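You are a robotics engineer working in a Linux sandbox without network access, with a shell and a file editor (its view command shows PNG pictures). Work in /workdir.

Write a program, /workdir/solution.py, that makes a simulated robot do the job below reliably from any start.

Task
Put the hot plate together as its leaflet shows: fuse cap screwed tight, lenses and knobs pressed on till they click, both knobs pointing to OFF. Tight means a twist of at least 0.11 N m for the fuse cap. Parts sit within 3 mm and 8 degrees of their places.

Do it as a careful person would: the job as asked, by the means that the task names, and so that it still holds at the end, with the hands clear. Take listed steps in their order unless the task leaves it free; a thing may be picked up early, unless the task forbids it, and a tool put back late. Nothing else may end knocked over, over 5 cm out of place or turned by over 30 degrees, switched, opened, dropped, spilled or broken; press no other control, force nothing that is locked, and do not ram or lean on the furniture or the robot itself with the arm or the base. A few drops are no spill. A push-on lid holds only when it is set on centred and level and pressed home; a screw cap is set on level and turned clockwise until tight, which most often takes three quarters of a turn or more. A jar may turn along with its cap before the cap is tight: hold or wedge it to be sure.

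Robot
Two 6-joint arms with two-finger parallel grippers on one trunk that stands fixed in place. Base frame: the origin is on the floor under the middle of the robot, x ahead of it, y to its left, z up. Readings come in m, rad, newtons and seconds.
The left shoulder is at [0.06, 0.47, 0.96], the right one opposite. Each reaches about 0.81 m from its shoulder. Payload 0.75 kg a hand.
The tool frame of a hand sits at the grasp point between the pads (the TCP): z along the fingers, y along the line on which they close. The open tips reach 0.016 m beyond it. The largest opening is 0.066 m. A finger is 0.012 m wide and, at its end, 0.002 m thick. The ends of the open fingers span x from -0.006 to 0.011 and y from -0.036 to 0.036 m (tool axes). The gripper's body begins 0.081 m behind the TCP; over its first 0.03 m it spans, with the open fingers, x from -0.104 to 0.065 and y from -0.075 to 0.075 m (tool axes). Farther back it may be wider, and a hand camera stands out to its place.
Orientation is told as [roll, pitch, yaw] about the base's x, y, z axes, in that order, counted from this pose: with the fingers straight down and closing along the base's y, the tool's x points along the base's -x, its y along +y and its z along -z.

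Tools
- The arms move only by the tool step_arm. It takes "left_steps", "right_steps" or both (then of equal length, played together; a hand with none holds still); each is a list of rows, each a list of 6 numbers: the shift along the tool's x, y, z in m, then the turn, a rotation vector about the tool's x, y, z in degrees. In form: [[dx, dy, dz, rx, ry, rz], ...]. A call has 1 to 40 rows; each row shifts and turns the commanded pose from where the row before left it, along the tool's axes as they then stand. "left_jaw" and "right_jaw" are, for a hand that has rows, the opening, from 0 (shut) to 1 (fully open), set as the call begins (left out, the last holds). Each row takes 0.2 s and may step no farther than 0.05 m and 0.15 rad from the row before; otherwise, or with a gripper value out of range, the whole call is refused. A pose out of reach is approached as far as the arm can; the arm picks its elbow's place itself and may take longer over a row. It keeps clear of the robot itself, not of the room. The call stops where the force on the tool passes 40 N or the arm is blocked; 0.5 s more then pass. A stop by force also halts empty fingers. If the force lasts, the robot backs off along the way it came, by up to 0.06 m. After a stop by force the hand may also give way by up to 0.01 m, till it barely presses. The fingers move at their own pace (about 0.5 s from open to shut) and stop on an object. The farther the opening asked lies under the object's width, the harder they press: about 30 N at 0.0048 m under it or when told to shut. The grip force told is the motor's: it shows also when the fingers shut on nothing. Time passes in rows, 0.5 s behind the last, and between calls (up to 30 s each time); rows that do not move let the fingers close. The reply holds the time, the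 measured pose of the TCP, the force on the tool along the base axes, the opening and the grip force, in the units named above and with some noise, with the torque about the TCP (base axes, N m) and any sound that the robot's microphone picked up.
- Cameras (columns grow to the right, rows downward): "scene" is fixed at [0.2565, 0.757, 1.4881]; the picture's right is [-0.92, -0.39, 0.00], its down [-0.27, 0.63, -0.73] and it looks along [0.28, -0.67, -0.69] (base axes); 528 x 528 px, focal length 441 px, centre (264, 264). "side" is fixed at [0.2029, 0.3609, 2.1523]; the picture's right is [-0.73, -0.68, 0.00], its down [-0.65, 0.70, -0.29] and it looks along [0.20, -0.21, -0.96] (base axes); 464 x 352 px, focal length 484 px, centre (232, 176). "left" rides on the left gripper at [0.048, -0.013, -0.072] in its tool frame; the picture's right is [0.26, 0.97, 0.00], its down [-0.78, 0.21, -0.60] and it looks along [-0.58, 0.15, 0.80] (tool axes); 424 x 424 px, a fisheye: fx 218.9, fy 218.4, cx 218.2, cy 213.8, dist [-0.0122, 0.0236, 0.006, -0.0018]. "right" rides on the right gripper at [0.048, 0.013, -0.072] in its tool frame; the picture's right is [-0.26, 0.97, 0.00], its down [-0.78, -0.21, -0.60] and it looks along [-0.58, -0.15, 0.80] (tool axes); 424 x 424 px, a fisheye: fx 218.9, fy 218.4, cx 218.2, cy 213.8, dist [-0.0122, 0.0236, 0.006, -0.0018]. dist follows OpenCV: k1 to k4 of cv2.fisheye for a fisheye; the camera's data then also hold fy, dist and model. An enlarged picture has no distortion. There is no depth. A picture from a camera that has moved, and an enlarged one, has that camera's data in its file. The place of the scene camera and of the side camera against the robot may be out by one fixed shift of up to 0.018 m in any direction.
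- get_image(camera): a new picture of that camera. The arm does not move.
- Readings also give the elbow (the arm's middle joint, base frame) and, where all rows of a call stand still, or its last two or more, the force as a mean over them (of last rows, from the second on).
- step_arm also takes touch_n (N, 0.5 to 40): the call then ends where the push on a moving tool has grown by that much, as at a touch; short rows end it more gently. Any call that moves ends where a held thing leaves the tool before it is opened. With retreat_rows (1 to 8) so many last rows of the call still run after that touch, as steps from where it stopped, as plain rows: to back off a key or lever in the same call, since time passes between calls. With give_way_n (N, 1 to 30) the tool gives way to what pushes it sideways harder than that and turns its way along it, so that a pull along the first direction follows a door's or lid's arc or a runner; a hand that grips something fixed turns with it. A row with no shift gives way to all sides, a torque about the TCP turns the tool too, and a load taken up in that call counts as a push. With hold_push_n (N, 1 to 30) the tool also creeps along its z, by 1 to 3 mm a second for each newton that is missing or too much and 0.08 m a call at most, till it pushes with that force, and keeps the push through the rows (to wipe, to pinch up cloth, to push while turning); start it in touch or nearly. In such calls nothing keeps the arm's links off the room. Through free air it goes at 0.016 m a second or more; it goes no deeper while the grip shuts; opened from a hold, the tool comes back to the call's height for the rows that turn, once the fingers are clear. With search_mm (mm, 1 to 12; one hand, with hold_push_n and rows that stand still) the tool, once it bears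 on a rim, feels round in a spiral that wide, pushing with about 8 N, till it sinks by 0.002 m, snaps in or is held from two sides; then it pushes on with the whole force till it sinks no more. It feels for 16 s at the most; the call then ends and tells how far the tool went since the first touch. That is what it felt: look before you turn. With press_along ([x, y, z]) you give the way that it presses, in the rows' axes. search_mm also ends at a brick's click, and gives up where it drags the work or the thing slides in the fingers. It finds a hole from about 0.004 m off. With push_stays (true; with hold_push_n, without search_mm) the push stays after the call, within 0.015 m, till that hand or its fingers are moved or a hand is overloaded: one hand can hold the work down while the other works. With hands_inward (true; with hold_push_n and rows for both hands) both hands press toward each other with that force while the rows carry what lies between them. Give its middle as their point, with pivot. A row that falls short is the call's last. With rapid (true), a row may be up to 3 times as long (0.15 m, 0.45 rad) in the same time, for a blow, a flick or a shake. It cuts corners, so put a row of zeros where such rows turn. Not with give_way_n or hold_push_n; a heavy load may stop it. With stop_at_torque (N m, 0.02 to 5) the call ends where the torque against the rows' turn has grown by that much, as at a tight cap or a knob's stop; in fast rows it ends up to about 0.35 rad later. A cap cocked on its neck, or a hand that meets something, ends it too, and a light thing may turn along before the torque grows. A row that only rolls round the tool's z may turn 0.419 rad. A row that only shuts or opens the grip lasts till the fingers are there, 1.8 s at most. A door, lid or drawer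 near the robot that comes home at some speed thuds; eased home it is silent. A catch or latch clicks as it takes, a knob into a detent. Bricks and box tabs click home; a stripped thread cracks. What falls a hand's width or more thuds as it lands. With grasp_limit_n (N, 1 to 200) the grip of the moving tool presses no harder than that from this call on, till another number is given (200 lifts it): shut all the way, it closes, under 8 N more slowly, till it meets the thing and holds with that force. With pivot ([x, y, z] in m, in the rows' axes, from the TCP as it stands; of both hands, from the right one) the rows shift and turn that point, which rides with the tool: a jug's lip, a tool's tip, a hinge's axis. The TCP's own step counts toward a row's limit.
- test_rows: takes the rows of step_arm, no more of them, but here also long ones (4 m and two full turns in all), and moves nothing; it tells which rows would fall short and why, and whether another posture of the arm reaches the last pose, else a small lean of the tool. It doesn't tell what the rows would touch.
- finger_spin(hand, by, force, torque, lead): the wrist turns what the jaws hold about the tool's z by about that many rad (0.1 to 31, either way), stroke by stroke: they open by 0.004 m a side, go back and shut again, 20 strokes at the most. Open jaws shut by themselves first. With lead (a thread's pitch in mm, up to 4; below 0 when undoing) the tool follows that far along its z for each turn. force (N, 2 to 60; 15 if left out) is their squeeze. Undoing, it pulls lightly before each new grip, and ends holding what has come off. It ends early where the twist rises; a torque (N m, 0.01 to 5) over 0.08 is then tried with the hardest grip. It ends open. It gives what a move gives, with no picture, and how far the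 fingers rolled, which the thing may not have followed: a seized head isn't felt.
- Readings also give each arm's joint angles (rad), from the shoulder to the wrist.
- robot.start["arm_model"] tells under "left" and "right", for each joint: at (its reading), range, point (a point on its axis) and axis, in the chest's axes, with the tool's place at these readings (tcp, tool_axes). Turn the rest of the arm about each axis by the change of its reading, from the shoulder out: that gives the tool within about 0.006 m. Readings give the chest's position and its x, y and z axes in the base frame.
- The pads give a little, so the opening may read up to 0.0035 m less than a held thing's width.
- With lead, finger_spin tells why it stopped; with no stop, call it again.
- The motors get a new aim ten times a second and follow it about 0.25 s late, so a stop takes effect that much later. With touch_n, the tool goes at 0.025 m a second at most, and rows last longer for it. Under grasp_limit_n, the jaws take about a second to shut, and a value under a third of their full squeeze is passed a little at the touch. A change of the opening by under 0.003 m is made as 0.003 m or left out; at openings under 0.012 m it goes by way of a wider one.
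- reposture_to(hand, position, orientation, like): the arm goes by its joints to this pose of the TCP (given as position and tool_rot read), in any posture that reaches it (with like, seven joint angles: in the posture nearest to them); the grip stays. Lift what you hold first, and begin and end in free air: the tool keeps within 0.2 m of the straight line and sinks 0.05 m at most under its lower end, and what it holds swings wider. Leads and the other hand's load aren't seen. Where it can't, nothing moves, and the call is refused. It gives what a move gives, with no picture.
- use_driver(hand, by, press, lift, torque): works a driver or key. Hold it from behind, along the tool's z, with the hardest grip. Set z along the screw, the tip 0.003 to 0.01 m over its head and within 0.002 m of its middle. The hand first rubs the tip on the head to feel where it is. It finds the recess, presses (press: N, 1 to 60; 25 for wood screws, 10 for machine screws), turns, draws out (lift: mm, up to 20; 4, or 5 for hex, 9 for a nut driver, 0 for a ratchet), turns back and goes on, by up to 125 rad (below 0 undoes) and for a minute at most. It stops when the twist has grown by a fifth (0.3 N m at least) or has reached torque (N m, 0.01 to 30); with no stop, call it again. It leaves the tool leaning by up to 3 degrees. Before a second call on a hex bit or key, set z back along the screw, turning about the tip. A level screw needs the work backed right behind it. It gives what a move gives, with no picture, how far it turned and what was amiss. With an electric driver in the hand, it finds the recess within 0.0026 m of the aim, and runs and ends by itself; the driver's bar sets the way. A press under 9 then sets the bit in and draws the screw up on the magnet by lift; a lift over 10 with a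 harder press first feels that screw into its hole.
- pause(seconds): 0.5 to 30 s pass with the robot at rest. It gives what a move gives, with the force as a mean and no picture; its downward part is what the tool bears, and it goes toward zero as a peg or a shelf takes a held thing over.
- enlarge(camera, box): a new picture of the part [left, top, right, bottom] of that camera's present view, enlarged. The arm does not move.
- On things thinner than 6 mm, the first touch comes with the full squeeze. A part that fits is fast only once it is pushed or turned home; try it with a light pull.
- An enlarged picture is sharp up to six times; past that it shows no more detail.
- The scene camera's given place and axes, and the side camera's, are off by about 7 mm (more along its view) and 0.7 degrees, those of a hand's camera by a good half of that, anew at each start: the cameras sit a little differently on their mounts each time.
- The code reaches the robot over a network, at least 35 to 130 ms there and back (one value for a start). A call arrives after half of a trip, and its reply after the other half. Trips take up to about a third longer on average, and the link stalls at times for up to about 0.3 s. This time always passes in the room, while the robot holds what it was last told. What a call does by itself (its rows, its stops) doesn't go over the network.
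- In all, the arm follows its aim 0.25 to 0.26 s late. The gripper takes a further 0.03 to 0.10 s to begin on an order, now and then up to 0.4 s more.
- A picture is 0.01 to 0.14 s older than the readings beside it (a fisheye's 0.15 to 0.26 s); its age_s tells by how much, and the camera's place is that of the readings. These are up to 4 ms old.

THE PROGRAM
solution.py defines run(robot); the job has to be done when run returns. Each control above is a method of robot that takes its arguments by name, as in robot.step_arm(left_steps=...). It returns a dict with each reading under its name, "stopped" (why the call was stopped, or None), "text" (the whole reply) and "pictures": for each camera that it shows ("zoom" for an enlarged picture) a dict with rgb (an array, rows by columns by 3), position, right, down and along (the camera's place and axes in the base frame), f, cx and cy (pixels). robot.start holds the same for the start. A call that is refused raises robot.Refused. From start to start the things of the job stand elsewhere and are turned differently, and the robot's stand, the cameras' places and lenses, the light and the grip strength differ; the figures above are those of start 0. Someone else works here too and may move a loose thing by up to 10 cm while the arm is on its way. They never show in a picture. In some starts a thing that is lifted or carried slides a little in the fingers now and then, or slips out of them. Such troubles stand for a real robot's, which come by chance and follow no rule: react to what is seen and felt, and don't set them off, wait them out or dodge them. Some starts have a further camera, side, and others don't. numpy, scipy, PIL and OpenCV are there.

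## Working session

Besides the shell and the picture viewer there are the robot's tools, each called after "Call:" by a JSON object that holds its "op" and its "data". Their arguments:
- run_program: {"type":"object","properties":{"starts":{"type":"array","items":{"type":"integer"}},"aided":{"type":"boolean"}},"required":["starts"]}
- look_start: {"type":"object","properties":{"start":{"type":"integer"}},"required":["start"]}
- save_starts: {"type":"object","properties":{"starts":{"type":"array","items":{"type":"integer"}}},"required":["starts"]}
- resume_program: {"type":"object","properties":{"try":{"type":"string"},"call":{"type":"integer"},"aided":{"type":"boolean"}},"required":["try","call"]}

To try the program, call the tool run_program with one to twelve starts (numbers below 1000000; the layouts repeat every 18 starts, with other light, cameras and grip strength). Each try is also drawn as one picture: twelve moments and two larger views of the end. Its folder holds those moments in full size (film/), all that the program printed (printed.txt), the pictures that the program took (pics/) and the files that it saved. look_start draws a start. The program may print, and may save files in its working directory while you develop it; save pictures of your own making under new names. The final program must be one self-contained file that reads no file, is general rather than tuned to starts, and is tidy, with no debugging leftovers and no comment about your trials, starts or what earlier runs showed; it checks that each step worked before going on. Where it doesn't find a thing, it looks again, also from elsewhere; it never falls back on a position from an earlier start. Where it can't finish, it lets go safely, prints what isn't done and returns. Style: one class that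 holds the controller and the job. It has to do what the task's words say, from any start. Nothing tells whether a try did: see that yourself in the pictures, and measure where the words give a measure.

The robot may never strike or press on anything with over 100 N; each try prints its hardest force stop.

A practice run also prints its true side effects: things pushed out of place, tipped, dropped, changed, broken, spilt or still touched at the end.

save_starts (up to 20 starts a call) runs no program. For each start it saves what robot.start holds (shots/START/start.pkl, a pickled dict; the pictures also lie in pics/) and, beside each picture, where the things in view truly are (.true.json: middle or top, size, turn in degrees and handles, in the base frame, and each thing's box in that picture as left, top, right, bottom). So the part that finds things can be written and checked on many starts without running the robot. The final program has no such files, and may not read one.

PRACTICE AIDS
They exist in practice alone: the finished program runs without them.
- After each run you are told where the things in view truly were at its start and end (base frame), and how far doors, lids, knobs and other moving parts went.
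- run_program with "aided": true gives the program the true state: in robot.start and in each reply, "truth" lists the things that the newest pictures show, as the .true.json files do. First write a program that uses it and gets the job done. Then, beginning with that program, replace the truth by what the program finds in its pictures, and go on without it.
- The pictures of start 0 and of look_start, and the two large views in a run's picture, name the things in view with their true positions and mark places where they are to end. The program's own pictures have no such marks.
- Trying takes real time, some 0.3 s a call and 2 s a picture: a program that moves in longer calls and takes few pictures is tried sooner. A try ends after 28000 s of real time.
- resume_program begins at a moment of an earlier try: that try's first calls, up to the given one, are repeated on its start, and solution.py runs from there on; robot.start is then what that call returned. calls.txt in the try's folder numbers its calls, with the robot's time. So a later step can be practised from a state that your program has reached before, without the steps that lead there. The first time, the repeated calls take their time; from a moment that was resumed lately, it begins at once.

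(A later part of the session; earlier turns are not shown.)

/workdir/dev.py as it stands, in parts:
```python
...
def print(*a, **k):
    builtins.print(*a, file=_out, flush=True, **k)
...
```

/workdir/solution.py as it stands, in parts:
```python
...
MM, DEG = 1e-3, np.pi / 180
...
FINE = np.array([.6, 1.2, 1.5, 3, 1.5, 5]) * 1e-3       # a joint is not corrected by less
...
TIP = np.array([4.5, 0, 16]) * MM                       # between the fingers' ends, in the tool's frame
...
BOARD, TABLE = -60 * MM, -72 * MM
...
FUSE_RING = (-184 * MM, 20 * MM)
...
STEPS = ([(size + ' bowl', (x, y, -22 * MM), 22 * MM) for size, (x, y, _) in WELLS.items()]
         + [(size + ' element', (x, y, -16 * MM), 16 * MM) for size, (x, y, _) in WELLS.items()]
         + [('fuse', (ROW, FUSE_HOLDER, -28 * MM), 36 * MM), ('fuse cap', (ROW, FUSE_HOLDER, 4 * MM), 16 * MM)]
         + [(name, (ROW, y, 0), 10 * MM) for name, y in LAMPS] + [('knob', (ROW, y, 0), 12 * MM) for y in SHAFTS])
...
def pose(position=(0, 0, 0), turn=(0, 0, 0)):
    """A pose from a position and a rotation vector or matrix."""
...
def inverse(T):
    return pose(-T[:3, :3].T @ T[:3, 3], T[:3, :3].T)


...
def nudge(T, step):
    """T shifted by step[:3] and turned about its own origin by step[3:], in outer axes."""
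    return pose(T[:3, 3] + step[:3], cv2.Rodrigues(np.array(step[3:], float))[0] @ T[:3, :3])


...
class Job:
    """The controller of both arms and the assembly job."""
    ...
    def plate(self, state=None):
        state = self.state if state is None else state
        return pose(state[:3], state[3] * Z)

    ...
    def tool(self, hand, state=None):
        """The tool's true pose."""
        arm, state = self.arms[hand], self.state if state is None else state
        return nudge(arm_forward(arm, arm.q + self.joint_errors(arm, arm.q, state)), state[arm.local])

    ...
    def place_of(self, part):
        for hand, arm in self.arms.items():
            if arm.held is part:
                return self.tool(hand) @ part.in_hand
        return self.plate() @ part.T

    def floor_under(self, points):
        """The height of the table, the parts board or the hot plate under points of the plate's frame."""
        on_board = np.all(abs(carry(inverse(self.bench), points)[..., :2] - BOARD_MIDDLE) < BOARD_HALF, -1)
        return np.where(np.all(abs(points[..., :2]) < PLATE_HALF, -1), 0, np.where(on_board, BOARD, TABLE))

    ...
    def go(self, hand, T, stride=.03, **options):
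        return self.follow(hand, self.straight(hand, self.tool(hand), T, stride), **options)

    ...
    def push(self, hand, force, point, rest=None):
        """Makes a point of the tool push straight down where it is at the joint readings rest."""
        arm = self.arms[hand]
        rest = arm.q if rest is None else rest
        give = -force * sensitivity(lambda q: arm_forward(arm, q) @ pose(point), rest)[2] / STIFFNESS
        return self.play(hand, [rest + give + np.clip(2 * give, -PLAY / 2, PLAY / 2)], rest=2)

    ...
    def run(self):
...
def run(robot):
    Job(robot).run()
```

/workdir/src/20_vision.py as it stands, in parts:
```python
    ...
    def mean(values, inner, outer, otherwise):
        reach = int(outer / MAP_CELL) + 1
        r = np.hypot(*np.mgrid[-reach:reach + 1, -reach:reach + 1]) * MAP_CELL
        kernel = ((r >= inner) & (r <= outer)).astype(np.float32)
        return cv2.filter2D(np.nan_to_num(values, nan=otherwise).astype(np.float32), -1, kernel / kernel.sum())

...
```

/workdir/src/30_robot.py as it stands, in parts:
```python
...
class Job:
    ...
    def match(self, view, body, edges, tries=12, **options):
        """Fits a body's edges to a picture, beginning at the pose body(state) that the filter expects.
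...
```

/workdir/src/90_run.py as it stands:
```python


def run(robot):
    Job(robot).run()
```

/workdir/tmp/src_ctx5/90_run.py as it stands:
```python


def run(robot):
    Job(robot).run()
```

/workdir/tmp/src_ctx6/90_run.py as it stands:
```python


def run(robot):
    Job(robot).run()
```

View /workdir/runs/037_start10801/film.png

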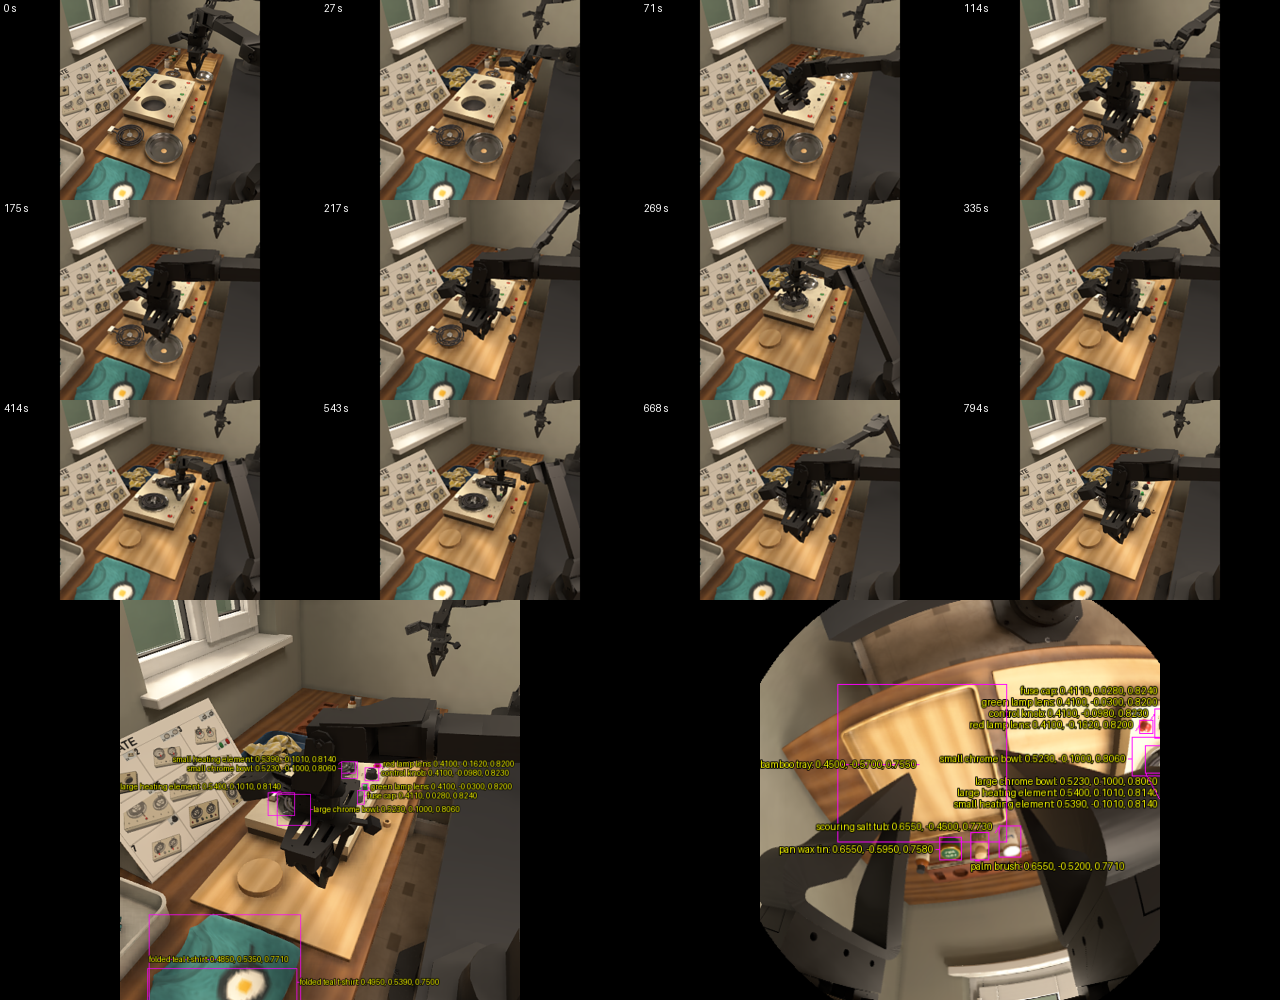

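View /workdir/runs/037_start9014/film.png

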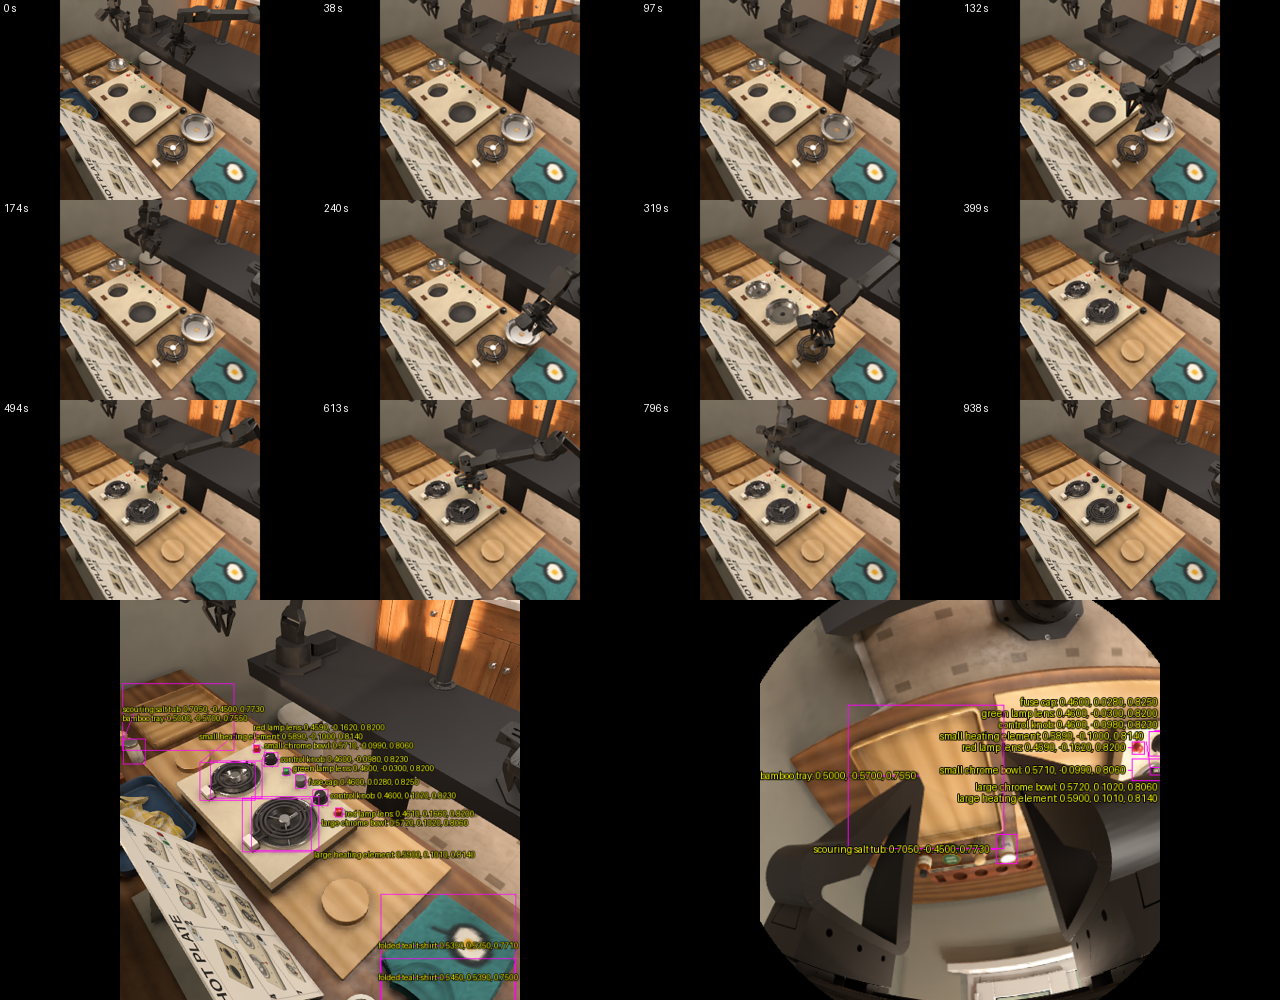

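```bash
cd /workdir && ls -la runs/03[01]_*/log.pkl runs/02[578]_*/log.pkl 2>/dev/null | awk '{print $5, $9}'; cat logs.py; cat b.py; cat full.py | head -5; ls -la full.py dev.py; sed -n 120,220p dev.py
```

```text
37234873 runs/025_start53/log.pkl
37408023 runs/027_start30/log.pkl
40542696 runs/028_start87/log.pkl
39405802 runs/030_start112/log.pkl
40791624 runs/031_start118/log.pkl
import pickle, glob, sys
from lib import *
from PIL import Image
np.set_printoptions(precision=3, suppress=True, linewidth=200)
def load(run):
    if not run.startswith('runs/'): run=sorted(glob.glob(f'runs/{run}*'))[-1]
    return pickle.load(open(run+'/log.pkl','rb'))
def view_of(e):
    raw=dict(e['raw']); raw['rgb']=cv2.imdecode(raw['rgb'],1); v=make_view(raw); v.raw=raw; v.read=v.T; v.T=e['T']; v.hand=e['hand']
    n=raw['rgb'].shape[0]; v.hidden=np.unpackbits(e['hidden'])[:n*n].reshape(n,n).astype(np.float32); return v
def tile(ims,cols,out='tmp/a.png',size=None):
    if size: ims=[cv2.resize(i,(size,int(size*i.shape[0]/i.shape[1])),interpolation=cv2.INTER_AREA if size<i.shape[1] else cv2.INTER_CUBIC) for i in ims]
    h=max(i.shape[0] for i in ims); w=max(i.shape[1] for i in ims); M=np.zeros((h*((len(ims)+cols-1)//cols),w*cols,3),np.uint8)
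    for k,i in enumerate(ims): M[k//cols*h:k//cols*h+i.shape[0],k%cols*w:k%cols*w+i.shape[1]]=np.clip(i,0,255)
    Image.fromarray(M).save(out)
def label(im,t):
    im=np.ascontiguousarray(np.clip(im,0,255).astype(np.uint8)); cv2.putText(im,str(t),(3,14),0,.45,(0,0,0),3); cv2.putText(im,str(t),(3,14),0,.45,(255,255,0),1); return im
def fake_job(d,e=None):
    j=Job(Record(start=d['start']))
    if e is None: j.state,j.cov=d['state'].copy(),d['cov'].copy()
    else:
        j.state,j.cov=e['state'].copy(),e['cov'].astype(float); j.reading=dict(j.reading); j.reading[e['hand']+'_grip_width']=e['opening']
        for h in HANDS: j.arms[h].q=e['q'][h]
        for p,(n,T,m,dn) in zip(j.parts,e.get('parts',[])): p.T,p.merit,p.done=T,m,dn
    return j
# brief log: b.py run  -> one line per step, full text only for troubled steps
import sys,glob,re
for run in sorted(glob.glob(f'runs/{sys.argv[1]}*')):
    t=open(run+'/out.txt').read(); blocks=re.split(r'(?m)^(?======)',t); print('#####',run, 'unfound:',re.findall(r'(\w+ ?\w*) \[[^\]]*\] m0\.0',blocks[0]), 'Traceback' in blocks[0] and blocks[0][-600:] or '')
    for b in blocks[1:]:
        L=[re.sub(r' +',' ',l).replace(' {}','') for l in b.strip().split('\n')]
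        bad=[l for l in L if re.match(r'[a-zS][\w ]*[:(]',l) or 'STOP' in l or 'Traceback' in l]
        n=lambda w: sum(l.startswith(' '+w) for l in L)
        if (bad or n('hop')>1 or n('lowered')>2 or n('seat')>2) and len(sys.argv)<3 or len(sys.argv)>2 and sys.argv[2] in L[0]:
            out=[]; 
            for l in L:
                if not out or l!=out[-1]: out.append(l)
            print('\n'.join(l[:130] for l in out[:45]))
        else:
            print(L[0][6:], 'hops',n('hop'),'low',n('lowered'),'slow',n('slow'),'|',*[l[l.index('final'):] for l in L if 'final' in l][-1:], *re.findall(r'\|\d+N[-\d ]+',b), *[l for l in L if 'pressed' in l and 'False' in l], *bad[:3], L[-1] if 'TRUE' not in L[-1] else '')
def body(j): j.run()
-rw-r--r-- 1 agent agent 11019 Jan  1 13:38 dev.py
-rw-r--r-- 1 agent agent    21 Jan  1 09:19 full.py
    def best_fit(self, view, shape, middle, expected=None):
        self.inbest = 1; f = ob(self, view, shape, middle, expected); self.inbest = 0; name = mark(self, view, shape, f, expected); T = inverse(self.plate()) @ f.T
        if f.sure or expected is not None: print(f'    best #{view.index} {name} {f.sure} s{f.share:.2f} m{f.merit:.2f}', (T[:3, 3] / MM).round(0), 'tilt %.0f' % (np.arccos(np.clip(T[2, 2], -1, 1)) / DEG), *(mm(gap(f.T, expected))[:3] if expected is not None else []))
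        return f
    Job.fit_part, Job.best_fit = fit_part, best_fit
_fits()
def _steps():
    def wrap_(name, before=None, after=None):
        o = getattr(Job, name)
        def f(self, *a, **k):
            if before: before(self, *a)
            r = o(self, *a, **k)
            if after: after(self, r, *a)
            return r
        setattr(Job, name, f)
    def start(j, name, seat, entry): j.tag = name; print('=====', name, 't', round(j.reading['clock']), 'call', len(CALLS))
    def end(j, r, name, seat, entry):
        if TRUTH: say_truth(j, name)
    tilt = lambda T: round(np.arccos(min(1, -T[2, 2])) / DEG)
    wrap_('mount', start, end)
    wrap_('next_hop', None, lambda j, h, *a: print('  hop', h.hand, f'cost {h.cost:.1f}', 'final' if h.final else (h.goal[:3, 3] / MM).round(), 'tilt', tilt(h.part.T @ h.grasp), '>', tilt(h.goal @ h.grasp)))
    def bestshare(j): k = j.lastfits[-1][0]; return f'#{k} s{max((f for i, f in j.lastfits if i == k), key=lambda f: f.merit).share:.2f}'
    def grip_after(j, r, h, *a):
        part = j.arms[h].held; g = gap(inverse(j.plate()) @ j.place_of(part), inverse(j.plate()) @ j.p1); print('  grip', bestshare(j), *mm(g))
    wrap_('check_grip', lambda j, h, *a: setattr(j, 'p1', j.place_of(j.arms[h].held)), grip_after)
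    wrap_('take', None, lambda j, r, h: print('  taken', bestshare(j), round(j.opening(h.hand) / MM, 1), j.reading[h.hand + '_finger_force']))
    wrap_('lower', None, lambda j, r, h, goal, grip, e: print('  lowered', *mm(gap(j.tool(h) @ grip, goal))[:3], 'F', j.reading[h + '_contact_force'][2]))
    wrap_('press', lambda j, h, p, *a: setattr(j, 'p0', (len(CALLS), carry(j.tool(h), p))), lambda j, r, h, p, *a: print('  pressed', j.snapped(), 'n', len(CALLS) - j.p0[0], 'drift', ((carry(j.tool(h), p) - j.p0[1]) / MM).round(1), 'F', j.reading[h + '_contact_force'][2], j.sounds))
    wrap_('stroke', None, lambda j, r, h, part, poses, s, *a: print(f' |{s:.0f}N', *[f'{t * 100:.0f}' for t in r], end=''))
    wrap_('check_seat', None, lambda j, r, h, part, seat: print('  seat', bestshare(j), *mm(gap(part.T, seat)), j.sounds))
    wrap_('work_in', lambda j, *a: setattr(j, 'p0', len(CALLS)), lambda j, r, h, goal: print('  worked in', len(CALLS) - j.p0, *mm(gap(j.place_of(j.arms[h].held), j.plate() @ goal))))
    wrap_('find_plate', None, lambda j, r, v: print('  find_plate', v.index, r))
    wrap_('settle', lambda j, *a: setattr(j, 's0', len(CALLS)), lambda j, r, *a: len(CALLS) - j.s0 > 5 and print('    slow settle', len(CALLS) - j.s0, 'call', len(CALLS)))
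    wrap_('match_fingers', None, lambda j, r, h: print('  fingers', h, r))
    wrap_('search', lambda j, p: print('  search', p.name))
    wrap_('look', None, lambda j, v, *a: v.match[0] > .65 * v.match[1] or v.match[1] < 45 or print(f'    unanchored #{v.index}', v.match[:2]))
    wrap_('survey', None, lambda j, r: print('surveyed', *[f'{p.name} {(p.T[:3, 3] / MM).round().astype(int).tolist()} m{p.merit:.1f};' for p in j.parts]))
    op = Job.play
    def play(self, hand, *a, **k):
        r = op(self, hand, *a, **k)
        if not r: print('    STOP call', len(CALLS), self.reading['stopped'], [k for k in self.reading if 'reach' in k])
        return r
    Job.play = play
_steps()
CALLS = []; LIMIT = [1100, 900]
def _calls():
    ot = Job.take_reading
    def take_reading(self, reply):
        ot(self, reply)
        if len(CALLS) > LIMIT[0] or time.process_time() > LIMIT[1]: raise RuntimeError('dev limit')
        CALLS.append(dict(tag=getattr(self, 'tag', ''), reply={k: v for k, v in reply.items() if k not in ('pictures', 'truth')}, **{h: (a.aim.copy(), a.q.copy()) for h, a in self.arms.items()}))
    Job.take_reading = take_reading
_calls()
```

```bash
cd /workdir && cat > t43.py <<'EOF'
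import glob,re,numpy as np
rows=[]
for f in sorted(glob.glob('runs/02[5789]_*/out.txt')+glob.glob('runs/03[01]_*/out.txt')):
    t=open(f).read()
    for b in re.split(r'(?m)^(?======)',t)[1:]:
        name=re.match(r'===== (\w+ \w+)',b); name=name and name.group(1)
        if not name or name.split()[1] not in('element','bowl'): continue
        s=re.findall(r'  seat #\d+ s([\d.]+) (\S+) (\S+) (\S+) (\S+) (\S+) (\S+)',b); w=re.findall(r'worked in (\d+) (\S+) (\S+) (\S+) \S+ \S+ (\S+)',b)
        tr=re.findall(r'TRUE .*?\[(.*?)\].*yaw (\S+)',b)
        if s: rows.append((f[5:-8],name,np.array(s[-1],float),len(s),w[-1] if w else None,tr[-1] if tr else None))
for kind in('large bowl','small bowl','large element','small element'):
    R=[r for r in rows if r[1]==kind]; d=np.array([np.hypot(*r[2][1:3]) for r in R])
    print(kind,len(R),'mean xy',np.mean([r[2][1:3] for r in R],0).round(2),'sd',np.std([r[2][1:3] for r in R],0).round(2),'sorted',np.sort(d).round(1)[-12:])
for r in rows:
    if 'element' in r[1] and (np.hypot(*r[2][1:3])>1.5 or r[5] and r[0][:3] in('028','027')): print(r[0],r[1][:5],'seen',r[2][[1,2,3,6]],'n',r[3],'in hand',r[4],'true',r[5])
EOF
python3 t43.py
```

```text
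large bowl 41 mean xy [ 0.08 -0.15] sd [0.61 0.78] sorted [1.2 1.2 1.3 1.3 1.4 1.4 1.4 1.4 1.5 1.5 1.6 1.7]
small bowl 41 mean xy [0.25 0.27] sd [0.59 0.66] sorted [1.1 1.2 1.2 1.2 1.3 1.3 1.3 1.4 1.4 1.4 1.5 1.6]
large element 41 mean xy [-0.14  0.04] sd [0.53 0.73] sorted [0.9 1.1 1.1 1.1 1.3 1.3 1.3 1.3 1.3 1.4 1.4 2.5]
small element 41 mean xy [ 0.1  -0.58] sd [0.59 0.85] sorted [1.3 1.3 1.3 1.4 1.5 1.6 1.7 1.9 1.9 2.  2.4 2.5]
025_start50 large seen [-0.6  2.4  0.6 -1.1] n 1 in hand ('0', '-0.6', '1.0', '0.8', '0.1') true ('28.2 98.   2. ', '-1.0')
027_start30 large seen [ 0.7 -0.8  0.1  0. ] n 1 in hand ('0', '0.5', '-1.2', '-0.4', '0.6') true ('30.2 96.   2. ', '0.0')
027_start30 small seen [ 0.5  0.6  0.7 -0.4] n 1 in hand ('4', '0.2', '0.4', '0.7', '-0.6') true ('  30.2 -103.     2. ', '0.0')
027_start46 large seen [ 0.2 -0.3  0.5  0.5] n 1 in hand ('0', '-0.5', '0.2', '0.7', '0.0') true ('29.2 96.   2. ', '0.0')
027_start46 small seen [-0.3 -0.8  0.1 -0.3] n 1 in hand ('0', '-0.2', '0.1', '0.2', '-0.8') true ('  28.2 -104.     2. ', '0.0')
027_start53 large seen [ 0.2 -0.4  0.3  0.6] n 1 in hand ('13', '-0.4', '-1.1', '1.2', '1.2') true ('29.2 95.   2. ', '1.0')
027_start53 small seen [ 1.  -0.5  0.4  0.1] n 1 in hand ('0', '1.1', '-0.7', '0.4', '-0.2') true ('  30.2 -104.     2. ', '0.0')
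027_start58 large seen [-0.4  0.4  0.2  0.5] n 1 in hand ('0', '-0.0', '0.5', '0.3', '0.4') true ('28.2 96.   2. ', '0.0')
027_start58 small seen [ 0.2 -1.3  0.5  0.7] n 1 in hand ('0', '0.2', '-0.6', '0.7', '-0.4') true ('  29.2 -105.     2. ', '1.0')
028_start72 large seen [0.2 0.2 0.5 0.2] n 1 in hand ('0', '0.1', '0.3', '0.2', '0.2') true ('29.2 96.   2. ', '-1.0')
028_start72 small seen [-0.  -1.3  0.4 -0.5] n 1 in hand ('0', '-0.2', '0.1', '0.3', '-1.6') true ('  29.2 -105.     2. ', '0.0')
028_start74 large seen [ 0.  -0.6  0.3  1.1] n 1 in hand ('4', '-0.7', '-0.1', '0.5', '1.8') true ('29.2 96.   2. ', '1.0')
028_start74 small seen [ 0.6  0.   0.5 -0.4] n 1 in hand ('0', '0.6', '0.3', '0.4', '0.3') true ('  30.2 -103.     2. ', '0.0')
028_start75 large seen [-0.5 -0.1  0.7 -0.4] n 1 in hand ('0', '-0.1', '-0.2', '0.8', '-0.1') true ('29.2 96.   2. ', '0.0')
028_start75 small seen [-0.2 -0.5  0.6 -0. ] n 1 in hand ('0', '0.1', '0.1', '0.1', '-0.2') true ('  29.2 -104.     2. ', '0.0')
028_start77 large seen [-0.5 -1.3  0.9  0.6] n 1 in hand ('0', '0.5', '-0.9', '1.9', '0.2') true ('29.2 95.   2. ', '0.0')
028_start77 small seen [0.7 0.  0.6 0.2] n 1 in hand ('0', '0.2', '0.2', '0.8', '-0.1') true ('  30.2 -104.     2. ', '0.0')
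028_start79 large seen [-0.7  0.1  0.3  0.5] n 1 in hand ('0', '-0.7', '0.1', '0.6', '0.3') true ('29.2 96.   2. ', '0.0')
028_start79 small seen [ 0.9 -1.5  0.7  0.3] n 1 in hand ('0', '1.2', '-1.0', '1.3', '0.6') true ('  29.2 -105.     2. ', '1.0')
028_start83 large seen [-0.7  0.4  0.2  0.6] n 1 in hand ('0', '-0.9', '0.3', '-0.0', '1.5') true ('28.2 96.   2. ', '0.0')
028_start83 small seen [ 0.9 -0.3  0.4 -0.3] n 1 in hand ('0', '1.3', '-0.2', '0.2', '0.2') true ('  30.2 -104.     2. ', '0.0')
028_start86 large seen [-0.1 -0.7  1.3  0.1] n 1 in hand ('0', '0.4', '-0.7', '0.4', '0.3') true ('30.2 95.   2. ', '0.0')
028_start86 small seen [ 0.5 -2.3  0.7  1.2] n 1 in hand ('0', '-0.2', '-0.7', '1.0', '0.2') true ('  29.2 -106.     2. ', '1.0')
028_start87 large seen [ 0.2 -0.4  0.3  1. ] n 1 in hand ('4', '0.5', '-0.4', '0.4', '1.1') true ('29.2 96.   2. ', '1.0')
028_start87 small seen [-0.7 -0.   1.  -0.3] n 1 in hand ('0', '-0.2', '0.8', '0.9', '0.4') true ('  29.2 -105.     2. ', '0.0')
029_start106 small seen [ 0.7 -2.4  0.5  1.1] n 1 in hand ('0', '0.7', '-0.9', '0.3', '-0.8') true None
030_start119 small seen [-0.3 -1.5  0.5  0.4] n 1 in hand ('0', '0.4', '0.4', '0.8', '0.7') true None
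031_start117 small seen [-0.1 -1.6  0.4  0.4] n 1 in hand ('3', '-0.1', '0.4', '2.0', '-1.5') true None
031_start120 small seen [-0.9 -1.8  1.1  0.9] n 1 in hand ('16', '-1.0', '-0.8', '2.0', '0.4') true None
031_start122 small seen [ 0.5 -1.8  0.6  0.9] n 1 in hand ('3', '-0.4', '-0.9', '0.5', '-0.1') true None
031_start125 small seen [-0.2 -1.9  0.1  0.8] n 1 in hand ('27', '0.5', '0.8', '3.1', '-0.2') true None
```

```bash
cd /workdir && cp -r src tmp/src_final_a && cat build.sh && cat > e19.py <<'EOF'
del STEPS[4:]
_as, _lg = Job.at_seat, Job.let_go
def at_seat(self, part, seat):
    if part.shape.kind == 'element' and getattr(part, 'spoilt', 0) and not getattr(part, 'again', 0): return False
    return _as(self, part, seat)
def let_go(self, hand):
    part = self.arms[hand].held
    if part.shape.kind == 'element' and self.floor_under((inverse(self.plate()) @ self.place_of(part))[:3, 3]) == 0:
        part.again = getattr(part, 'spoilt', 0)
        if not part.again:
            part.spoilt = 1; d = 2.8 * MM * (1 if int(self.reading['clock'] * 10) % 2 else -1)
            self.push(hand, 0, TIP)
            hub = nudge(self.tool(hand) @ pose(TIP), np.r_[d * self.plate()[:3, 1], -d / part.shape.pins[0] * Z])
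            for _ in range(2): self.go(hand, hub @ pose(-TIP), least=FINE)
            print('  spoilt by', d / MM)
    _lg(self, hand)
Job.at_seat, Job.let_go = at_seat, let_go
def body(j):
    j.parts = j.parts + [Record(name=n, shape=j.shapes[n], T=pose([*FUSE_RING, BOARD]), hint=False, merit=0., tried=[], turned=0., tight=False, done=False) for n in ('fuse cap', 'red lens', 'red lens', 'green lens', 'knob', 'knob')]
    j.run()
EOF
./build.sh e19.py && python3 -m py_compile solution.py && echo ok
```

```text
#!/bin/bash
cd /workdir; cat src/[0-8]*.py > lib.py
if [ -z "$1" ]; then cat lib.py src/90_run.py > solution.py; else cat lib.py dev.py $1 > solution.py; fi
python3 -m py_compile solution.py
ok
```

Call:
{"op": "run_program", "data": {"starts": [10801,106,86,3606,120,9014], "aided": true}}

```text
start 10801: the program ran to its end; ended at 360 s after 254 calls; force stops 0; side effects: none; picture: runs/038_start10801/film.png
truly, at the start (base frame, m): large chrome bowl middle [0.38, 0.32, 0.768], turned -90.0 degrees; large heating element middle [0.558, 0.32, 0.77], turned -90.0 degrees; small chrome bowl middle [0.354, -0.351, 0.768], turned 162.0 degrees; small heating element middle [0.551, -0.302, 0.77], turned 178.0 degrees; cartridge fuse middle [0.327, 0.025, 0.776], turned -90.0 degrees; control knob middle [0.284, 0.205, 0.759], turned 26.0 degrees; control knob middle [0.331, -0.227, 0.763], turned -146.0 degrees; red lamp lens middle [0.339, -0.088, 0.76], turned 131.0 degrees; red lamp lens middle [0.344, -0.004, 0.76], turned -115.0 degrees; green lamp lens middle [0.285, -0.09, 0.748], turned 101.0 degrees; fuse cap middle [0.313, 0.09, 0.764], turned 52.0 degrees; hot plate middle [0.512, 0.005, 0.788], turned -90.0 degrees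; hot plate parts board middle [0.475, 0.005, 0.755], turned -90.0 degrees
truly, at the end (base frame, m): large chrome bowl middle [0.524, 0.102, 0.806], turned -81.0 degrees; large heating element middle [0.541, 0.101, 0.814], turned -90.0 degrees; small chrome bowl middle [0.523, -0.1, 0.806], turned -161.0 degrees; small heating element middle [0.54, -0.1, 0.814], turned -89.0 degrees; cartridge fuse middle [0.327, 0.025, 0.776], turned -90.0 degrees; control knob middle [0.284, 0.205, 0.759], turned 26.0 degrees; control knob middle [0.331, -0.227, 0.763], turned -146.0 degrees; red lamp lens middle [0.339, -0.088, 0.76], turned 131.0 degrees; red lamp lens middle [0.344, -0.004, 0.76], turned -115.0 degrees; green lamp lens middle [0.285, -0.09, 0.748], turned 101.0 degrees; fuse cap middle [0.313, 0.09, 0.764], turned 52.0 degrees; folded teal t-shirt middle [0.485, 0.535, 0.771], turned -89.0 degrees; bamboo tray middle [0.45, -0.57, 0.755], turned -90.0 degrees; folded teal t-shirt middle [0.495, 0.539, 0.75], turned -91.0 degrees; scouring salt tub middle [0.655, -0.45, 0.773], turned -90.0 degrees; palm brush middle [0.655, -0.52, 0.771], turned -90.0 degrees

start 106: the program ran to its end; ended at 405 s after 237 calls; force stops 0; side effects: none; picture: runs/038_start106/film.png
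truly, at the start (base frame, m): large chrome bowl middle [0.36, 0.317, 0.768], turned -178.0 degrees; large heating element middle [0.558, 0.32, 0.77], turned -90.0 degrees; small chrome bowl middle [0.352, -0.302, 0.768], turned 87.0 degrees; small heating element middle [0.558, -0.31, 0.77], turned -90.0 degrees; cartridge fuse middle [0.327, 0.025, 0.776], turned -90.0 degrees; control knob middle [0.299, 0.198, 0.763], turned -51.0 degrees; control knob middle [0.299, -0.188, 0.763], turned 170.0 degrees; red lamp lens middle [0.301, 0.064, 0.76], turned -76.0 degrees; red lamp lens middle [0.337, 0.053, 0.76], turned 110.0 degrees; green lamp lens middle [0.276, 0.017, 0.748], turned 14.0 degrees; fuse cap middle [0.327, -0.045, 0.764], turned -90.0 degrees; hot plate middle [0.512, 0.005, 0.788], turned -90.0 degrees; hot plate parts board middle [0.475, 0.005, 0.755], turned -90.0 degrees
truly, at the end (base frame, m): large chrome bowl middle [0.524, 0.1, 0.806], turned 142.0 degrees; large heating element middle [0.539, 0.101, 0.814], turned -89.0 degrees; small chrome bowl middle [0.524, -0.1, 0.806], turned 136.0 degrees; small heating element middle [0.54, -0.099, 0.814], turned -90.0 degrees; cartridge fuse middle [0.327, 0.025, 0.776], turned -90.0 degrees; control knob middle [0.299, 0.198, 0.763], turned -51.0 degrees; control knob middle [0.299, -0.188, 0.763], turned 170.0 degrees; red lamp lens middle [0.301, 0.064, 0.76], turned -76.0 degrees; red lamp lens middle [0.337, 0.053, 0.76], turned 110.0 degrees; green lamp lens middle [0.276, 0.017, 0.748], turned 14.0 degrees; fuse cap middle [0.327, -0.045, 0.764], turned -90.0 degrees; folded teal t-shirt middle [0.485, 0.535, 0.771], turned -89.0 degrees; bamboo tray middle [0.45, -0.57, 0.755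], turned -90.0 degrees; folded teal t-shirt middle [0.495, 0.539, 0.75], turned -91.0 degrees; scouring salt tub middle [0.655, -0.45, 0.773], turned -90.0 degrees; palm brush middle [0.655, -0.52, 0.771], turned -90.0 degrees

start 86: the program ran to its end; ended at 396 s after 255 calls; force stops 0; side effects: none; picture: runs/038_start86/film.png
truly, at the start (base frame, m): large chrome bowl middle [0.43, 0.32, 0.768], turned -90.0 degrees; large heating element middle [0.608, 0.32, 0.77], turned -90.0 degrees; small chrome bowl middle [0.425, -0.33, 0.768], turned -179.0 degrees; small heating element middle [0.62, -0.295, 0.77], turned -177.0 degrees; cartridge fuse middle [0.377, 0.025, 0.776], turned -90.0 degrees; control knob middle [0.391, 0.2, 0.763], turned -11.0 degrees; control knob middle [0.363, -0.214, 0.763], turned 4.0 degrees; red lamp lens middle [0.389, -0.006, 0.76], turned -151.0 degrees; red lamp lens middle [0.324, -0.117, 0.748], turned -28.0 degrees; green lamp lens middle [0.328, -0.325, 0.748], turned 162.0 degrees; fuse cap middle [0.396, -0.151, 0.764], turned -105.0 degrees; hot plate middle [0.562, 0.005, 0.788], turned -90.0 degrees; hot plate parts board middle [0.525, 0.005, 0.755], turned -90.0 degrees
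truly, at the end (base frame, m): large chrome bowl middle [0.574, 0.101, 0.806], turned -53.0 degrees; large heating element middle [0.591, 0.102, 0.814], turned -90.0 degrees; small chrome bowl middle [0.573, -0.1, 0.806], turned -109.0 degrees; small heating element middle [0.591, -0.099, 0.814], turned -89.0 degrees; cartridge fuse middle [0.377, 0.025, 0.776], turned -90.0 degrees; control knob middle [0.391, 0.2, 0.763], turned -11.0 degrees; control knob middle [0.363, -0.214, 0.763], turned 4.0 degrees; red lamp lens middle [0.389, -0.006, 0.76], turned -151.0 degrees; red lamp lens middle [0.324, -0.117, 0.748], turned -28.0 degrees; green lamp lens middle [0.328, -0.325, 0.748], turned 162.0 degrees; fuse cap middle [0.396, -0.151, 0.764], turned -105.0 degrees; folded teal t-shirt middle [0.535, 0.535, 0.771], turned -89.0 degrees; bamboo tray middle [0.5, -0.57, 0.755], turned -90.0 degrees; folded teal t-shirt middle [0.545, 0.539, 0.75], turned -91.0 degrees; scouring salt tub middle [0.705, -0.45, 0.773], turned -90.0 degrees

start 3606: the program ran to its end; ended at 444 s after 295 calls; force stops 0; side effects: none; picture: runs/038_start3606/film.png
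truly, at the start (base frame, m): large chrome bowl middle [0.48, 0.37, 0.768], turned -90.0 degrees; large heating element middle [0.658, 0.37, 0.77], turned -90.0 degrees; small chrome bowl middle [0.48, -0.26, 0.768], turned -90.0 degrees; small heating element middle [0.658, -0.26, 0.77], turned -90.0 degrees; cartridge fuse middle [0.427, 0.075, 0.776], turned -90.0 degrees; control knob middle [0.429, 0.25, 0.763], turned -65.0 degrees; control knob middle [0.429, -0.14, 0.763], turned -130.0 degrees; red lamp lens middle [0.397, -0.087, 0.76], turned 147.0 degrees; red lamp lens middle [0.401, 0.035, 0.76], turned 114.0 degrees; fuse cap middle [0.42, -0.017, 0.764], turned 75.0 degrees; hot plate middle [0.612, 0.055, 0.788], turned -90.0 degrees; hot plate parts board middle [0.575, 0.055, 0.755], turned -90.0 degrees; bamboo tray middle [0.55, -0.52, 0.755], turned -90.0 degrees
truly, at the end (base frame, m): large chrome bowl middle [0.624, 0.151, 0.806], turned 11.0 degrees; large heating element middle [0.641, 0.15, 0.814], turned -90.0 degrees; small chrome bowl middle [0.623, -0.049, 0.806], turned -179.0 degrees; small heating element middle [0.639, -0.048, 0.814], turned -91.0 degrees; cartridge fuse middle [0.427, 0.075, 0.776], turned -90.0 degrees; control knob middle [0.429, 0.25, 0.763], turned -65.0 degrees; control knob middle [0.429, -0.14, 0.763], turned -130.0 degrees; red lamp lens middle [0.397, -0.087, 0.76], turned 147.0 degrees; red lamp lens middle [0.401, 0.035, 0.76], turned 114.0 degrees; fuse cap middle [0.42, -0.017, 0.764], turned 75.0 degrees; bamboo tray middle [0.55, -0.52, 0.755], turned -90.0 degrees; folded teal t-shirt middle [0.585, 0.585, 0.771], turned -89.0 degrees; folded teal t-shirt middle [0.595, 0.589, 0.75],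 turned -91.0 degrees

start 120: the program ran to its end; ended at 423 s after 290 calls; force stops 0; side effects: none; picture: runs/038_start120/film.png
truly, at the start (base frame, m): large chrome bowl middle [0.43, 0.27, 0.768], turned -90.0 degrees; large heating element middle [0.608, 0.27, 0.77], turned -90.0 degrees; small chrome bowl middle [0.451, -0.413, 0.768], turned 91.0 degrees; small heating element middle [0.608, -0.36, 0.77], turned -90.0 degrees; cartridge fuse middle [0.377, -0.025, 0.776], turned -90.0 degrees; control knob middle [0.379, 0.15, 0.763], turned -65.0 degrees; control knob middle [0.355, -0.276, 0.763], turned -115.0 degrees; red lamp lens middle [0.336, -0.13, 0.748], turned 35.0 degrees; red lamp lens middle [0.386, 0.093, 0.76], turned -98.0 degrees; green lamp lens middle [0.351, 0.009, 0.76], turned -125.0 degrees; fuse cap middle [0.53, -0.275, 0.764], turned -90.0 degrees; hot plate middle [0.562, -0.045, 0.788], turned -90.0 degrees; hot plate parts board middle [0.525, -0.045, 0.755], turned -90.0 degrees
truly, at the end (base frame, m): large chrome bowl middle [0.574, 0.052, 0.806], turned -7.0 degrees; large heating element middle [0.591, 0.052, 0.814], turned -91.0 degrees; small chrome bowl middle [0.574, -0.149, 0.806], turned 140.0 degrees; small heating element middle [0.591, -0.148, 0.814], turned -90.0 degrees; cartridge fuse middle [0.377, -0.025, 0.776], turned -90.0 degrees; control knob middle [0.379, 0.15, 0.763], turned -65.0 degrees; control knob middle [0.355, -0.276, 0.763], turned -115.0 degrees; red lamp lens middle [0.336, -0.13, 0.748], turned 35.0 degrees; red lamp lens middle [0.386, 0.093, 0.76], turned -98.0 degrees; green lamp lens middle [0.351, 0.009, 0.76], turned -125.0 degrees;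 fuse cap middle [0.53, -0.275, 0.764], turned -90.0 degrees; folded teal t-shirt middle [0.535, 0.485, 0.771], turned -89.0 degrees; folded teal t-shirt middle [0.545, 0.489, 0.75], turned -91.0 degrees; bamboo tray middle [0.5, -0.62, 0.755], turned -90.0 degrees; scouring salt tub middle [0.705, -0.5, 0.773], turned -90.0 degrees

start 9014: the program ran to its end; ended at 386 s after 271 calls; force stops 0; side effects: none; picture: runs/038_start9014/film.png
truly, at the start (base frame, m): large chrome bowl middle [0.43, 0.32, 0.768], turned -90.0 degrees; large heating element middle [0.608, 0.32, 0.77], turned -90.0 degrees; small chrome bowl middle [0.425, -0.33, 0.768], turned -179.0 degrees; small heating element middle [0.62, -0.295, 0.77], turned -177.0 degrees; cartridge fuse middle [0.377, 0.025, 0.776], turned -90.0 degrees; control knob middle [0.391, 0.2, 0.763], turned -11.0 degrees; control knob middle [0.363, -0.214, 0.763], turned 4.0 degrees; red lamp lens middle [0.389, -0.006, 0.76], turned -151.0 degrees; red lamp lens middle [0.324, -0.117, 0.748], turned -28.0 degrees; green lamp lens middle [0.328, -0.325, 0.748], turned 162.0 degrees; fuse cap middle [0.396, -0.151, 0.764], turned -105.0 degrees; hot plate middle [0.562, 0.005, 0.788], turned -90.0 degrees; hot plate parts board middle [0.525, 0.005, 0.755], turned -90.0 degrees; bamboo tray middle [0.5, -0.57, 0.755], turned -90.0 degrees; scouring salt tub middle [0.705, -0.45, 0.773], turned -90.0 degrees
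truly, at the end (base frame, m): large chrome bowl middle [0.574, 0.102, 0.806], turned -50.0 degrees; large heating element middle [0.59, 0.102, 0.814], turned -90.0 degrees; small chrome bowl middle [0.573, -0.099, 0.806], turned -109.0 degrees; small heating element middle [0.59, -0.1, 0.814], turned -89.0 degrees; cartridge fuse middle [0.377, 0.025, 0.776], turned -90.0 degrees; control knob middle [0.391, 0.2, 0.763], turned -11.0 degrees; control knob middle [0.363, -0.214, 0.763], turned 4.0 degrees; red lamp lens middle [0.389, -0.006, 0.76], turned -151.0 degrees; red lamp lens middle [0.324, -0.117, 0.748], turned -28.0 degrees; green lamp lens middle [0.328, -0.325, 0.748], turned 162.0 degrees; fuse cap middle [0.396, -0.151, 0.764], turned -105.0 degrees; folded teal t-shirt middle [0.535, 0.535, 0.771], turned -89.0 degrees; bamboo tray middle [0.5, -0.57, 0.755], turned -90.0 degrees; folded teal t-shirt middle [0.545, 0.539, 0.75], turned -91.0 degrees; scouring salt tub middle [0.705, -0.45, 0.773], turned -90.0 degrees
```

```bash
cd /workdir; ./build.sh && cmp solution.py tmp/final_a.py && echo "final build restored"; for d in runs/038_*; do echo "## $d"; awk '/===== large element/{p=1} p' $d/out.txt | grep -E "=====|hop|spoilt|worked|seat|TRUE|^[a-zS]|STOP|Trace|search" | sed -E 's/ +/ /g; s/ \{\}//; s/ \[\]$//' | cut -c1-110; done
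```

```text
final build restored
## runs/038_start106
===== large element t 268 call 68
 hop left cost 0.4 final tilt 10 > 10
 worked in 0 0.0 -0.2 0.3 -0.3 -0.3 0.8
 spoilt by -2.8
 seat #51 s0.59 0.0 -2.2 0.2 0.0 -0.4 1.7
 hop left cost 0.5 final tilt 10 > 10
 worked in 4 -0.5 -0.5 0.8 -0.3 -0.1 1.7
 seat #57 s0.55 -0.2 -0.5 0.4 0.0 -0.7 0.7
 TRUE large element [28.2 96. 2. ] foot -14.0 top 18.0 yaw 1.0 tilt 0
===== small element t 337 call 115
 hop right cost 0.6 final tilt 10 > 10
 worked in 0 0.6 -0.1 2.3 1.6 -2.0 -1.2
 spoilt by -2.8
 seat #63 s0.61 -0.3 -5.0 1.3 -1.9 -0.1 1.4
 hop right cost 0.6 final tilt 14 > 15
 worked in 4 0.6 0.3 2.3 -0.5 1.1 -1.6
 seat #69 s0.64 0.2 -0.0 0.4 0.2 -0.1 -0.0
 TRUE small element [ 29.2 -104. 2. ] foot -14.0 top 18.0 yaw 0.0 tilt 0
peak MB 221 cpu 163
## runs/038_start10801
===== large element t 188 call 66
 hop left cost 0.5 final tilt 10 > 10
large element: it slipped out of the fingers
 search large element
 hop left cost 1.3 final tilt 15 > 15
 worked in 0 0.6 1.3 0.6 -0.1 -0.1 -0.9
 spoilt by 2.8
 seat #46 s0.68 -0.0 3.9 0.6 0.2 -0.1 -2.4
 hop left cost 0.5 final tilt 10 > 10
 worked in 4 1.0 -0.9 0.5 -0.2 -0.1 1.5
 seat #52 s0.57 0.6 -0.1 0.4 0.0 -0.1 0.4
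 TRUE large element [30.2 96. 2. ] foot -14.0 top 18.0 yaw 0.0 tilt 0
===== small element t 283 call 127
 hop right cost 0.9 final tilt 15 > 15
 worked in 0 1.2 0.1 0.4 0.8 -0.7 0.1
 spoilt by -2.8
 seat #58 s0.51 0.6 -4.1 0.2 -0.1 -0.7 2.9
 hop right cost 0.6 final tilt 15 > 15
 worked in 4 -0.6 -0.8 0.8 -0.3 -0.2 -1.1
 seat #64 s0.55 0.6 -1.4 0.1 0.3 -0.2 0.7
 TRUE small element [ 29.2 -105. 2. ] foot -14.0 top 18.0 yaw 1.0 tilt 0
peak MB 219 cpu 110
## runs/038_start120
===== large element t 289 call 103
 hop left cost 2.8 final tilt 30 > 30
 worked in 4 0.6 -0.4 0.0 -0.1 0.1 0.6
 spoilt by 2.8
 seat #59 s0.70 -0.4 3.3 0.2 0.2 0.1 -1.3
 hop left cost 2.6 final tilt 30 > 30
 worked in 0 -0.1 0.6 0.5 -0.3 0.1 -0.4
 seat #64 s0.70 0.7 1.3 0.5 -0.1 -0.0 -0.8
 TRUE large element [30.2 97. 2. ] foot -14.0 top 18.0 yaw -1.0 tilt 0
===== small element t 353 call 155
 hop right cost 0.6 final tilt 15 > 15
 worked in 0 0.3 0.8 2.0 0.7 -0.1 -0.8
 spoilt by -2.8
 seat #70 s0.67 -1.0 -2.7 1.2 -0.4 -0.0 1.9
 hop right cost 0.6 final tilt 15 > 15
 worked in 9 0.2 1.0 0.8 -0.0 -0.2 -0.6
 seat #77 s0.63 0.2 0.6 1.3 -0.2 -0.1 -0.1
 TRUE small element [ 30.2 -103. 2. ] foot -14.0 top 18.0 yaw 0.0 tilt 0
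peak MB 211 cpu 124
## runs/038_start3606
===== large element t 289 call 86
 hop left cost 1.9 final tilt 25 > 25
large element: it slipped out of the fingers
 search large element
 hop left cost 2.9 final tilt 25 > 25
 worked in 0 0.7 -0.3 0.2 0.1 -0.1 -0.0
 spoilt by 2.8
 seat #58 s0.75 -0.3 2.3 0.4 -0.1 -0.1 -1.4
 hop left cost 1.9 final tilt 25 > 25
 worked in 6 1.1 -1.3 0.2 -0.2 -0.2 0.8
 seat #64 s0.71 0.8 -1.2 0.4 0.1 -0.1 1.1
 TRUE large element [30.2 95. 2. ] foot -14.0 top 18.0 yaw 0.0 tilt 0
===== small element t 369 call 147
 hop right cost 6.0 final tilt 40 > 40
 worked in 7 -0.2 -0.1 0.6 0.9 -0.6 -0.1
 spoilt by 2.8
 seat #72 s0.63 -0.4 1.1 0.4 0.0 0.0 -1.9
 hop right cost 5.4 final tilt 40 > 40
 worked in 4 -0.3 0.9 0.7 0.1 0.3 -2.3
 seat #78 s0.59 -0.3 1.0 0.5 0.0 -0.1 -1.7
 TRUE small element [ 28.2 -103. 2. ] foot -14.0 top 18.0 yaw -1.0 tilt 0
peak MB 221 cpu 167
## runs/038_start86
===== large element t 267 call 69
 hop left cost 1.4 final tilt 20 > 20
 worked in 0 0.5 -0.5 0.4 0.0 -0.1 0.5
 spoilt by 2.8
 seat #57 s0.70 -0.3 2.0 0.4 -0.1 -0.1 -1.5
 hop left cost 1.5 final tilt 20 > 20
 worked in 9 0.0 -0.4 0.5 -0.3 -0.1 0.9
 seat #64 s0.68 0.7 0.8 0.3 0.1 -0.2 -0.3
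 TRUE large element [30.2 96. 2. ] foot -14.0 top 18.0 yaw 0.0 tilt 0
===== small element t 334 call 130
 hop right cost 1.4 final tilt 20 > 20
 worked in 0 0.7 0.8 0.3 -0.0 0.0 -0.6
 spoilt by -2.8
 seat #70 s0.62 0.6 -0.9 0.4 -0.1 0.2 1.0
 hop right cost 1.2 final tilt 20 > 20
 worked in 0 0.8 -0.4 0.7 0.1 0.0 -0.5
 seat #75 s0.66 0.8 -1.0 0.7 -0.3 -0.0 0.8
 TRUE small element [ 30.2 -104. 2. ] foot -14.0 top 18.0 yaw 1.0 tilt 0
peak MB 216 cpu 162
## runs/038_start9014
===== large element t 236 call 83
 hop left cost 1.4 final tilt 20 > 20
large element: it lies otherwise than was thought
 hop left cost 2.4 final tilt 20 > 20
 worked in 0 -0.6 0.3 0.5 0.0 -0.1 -0.0
 spoilt by 2.8
 seat #52 s0.68 -0.5 2.6 0.4 0.1 -0.1 -1.3
 hop left cost 1.4 final tilt 20 > 20
 worked in 10 0.3 -0.5 0.8 -0.3 0.4 1.2
 seat #59 s0.59 -0.3 0.7 0.3 0.0 -0.1 -0.0
 TRUE large element [29.2 97. 2. ] foot -14.0 top 18.0 yaw 0.0 tilt 0
===== small element t 313 call 140
 hop right cost 1.5 final tilt 20 > 20
 worked in 4 0.7 1.1 0.4 0.3 0.0 -1.5
 spoilt by 2.8
 seat #66 s0.62 0.2 1.5 1.0 -0.5 0.0 -1.9
 hop right cost 1.3 final tilt 20 > 20
 worked in 4 0.6 1.1 0.5 0.2 0.2 -0.4
 seat #72 s0.62 0.7 -1.8 0.7 -0.1 -0.2 1.4
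 TRUE small element [ 29.2 -105. 2. ] foot -14.0 top 18.0 yaw 1.0 tilt 0
peak MB 219 cpu 125
```

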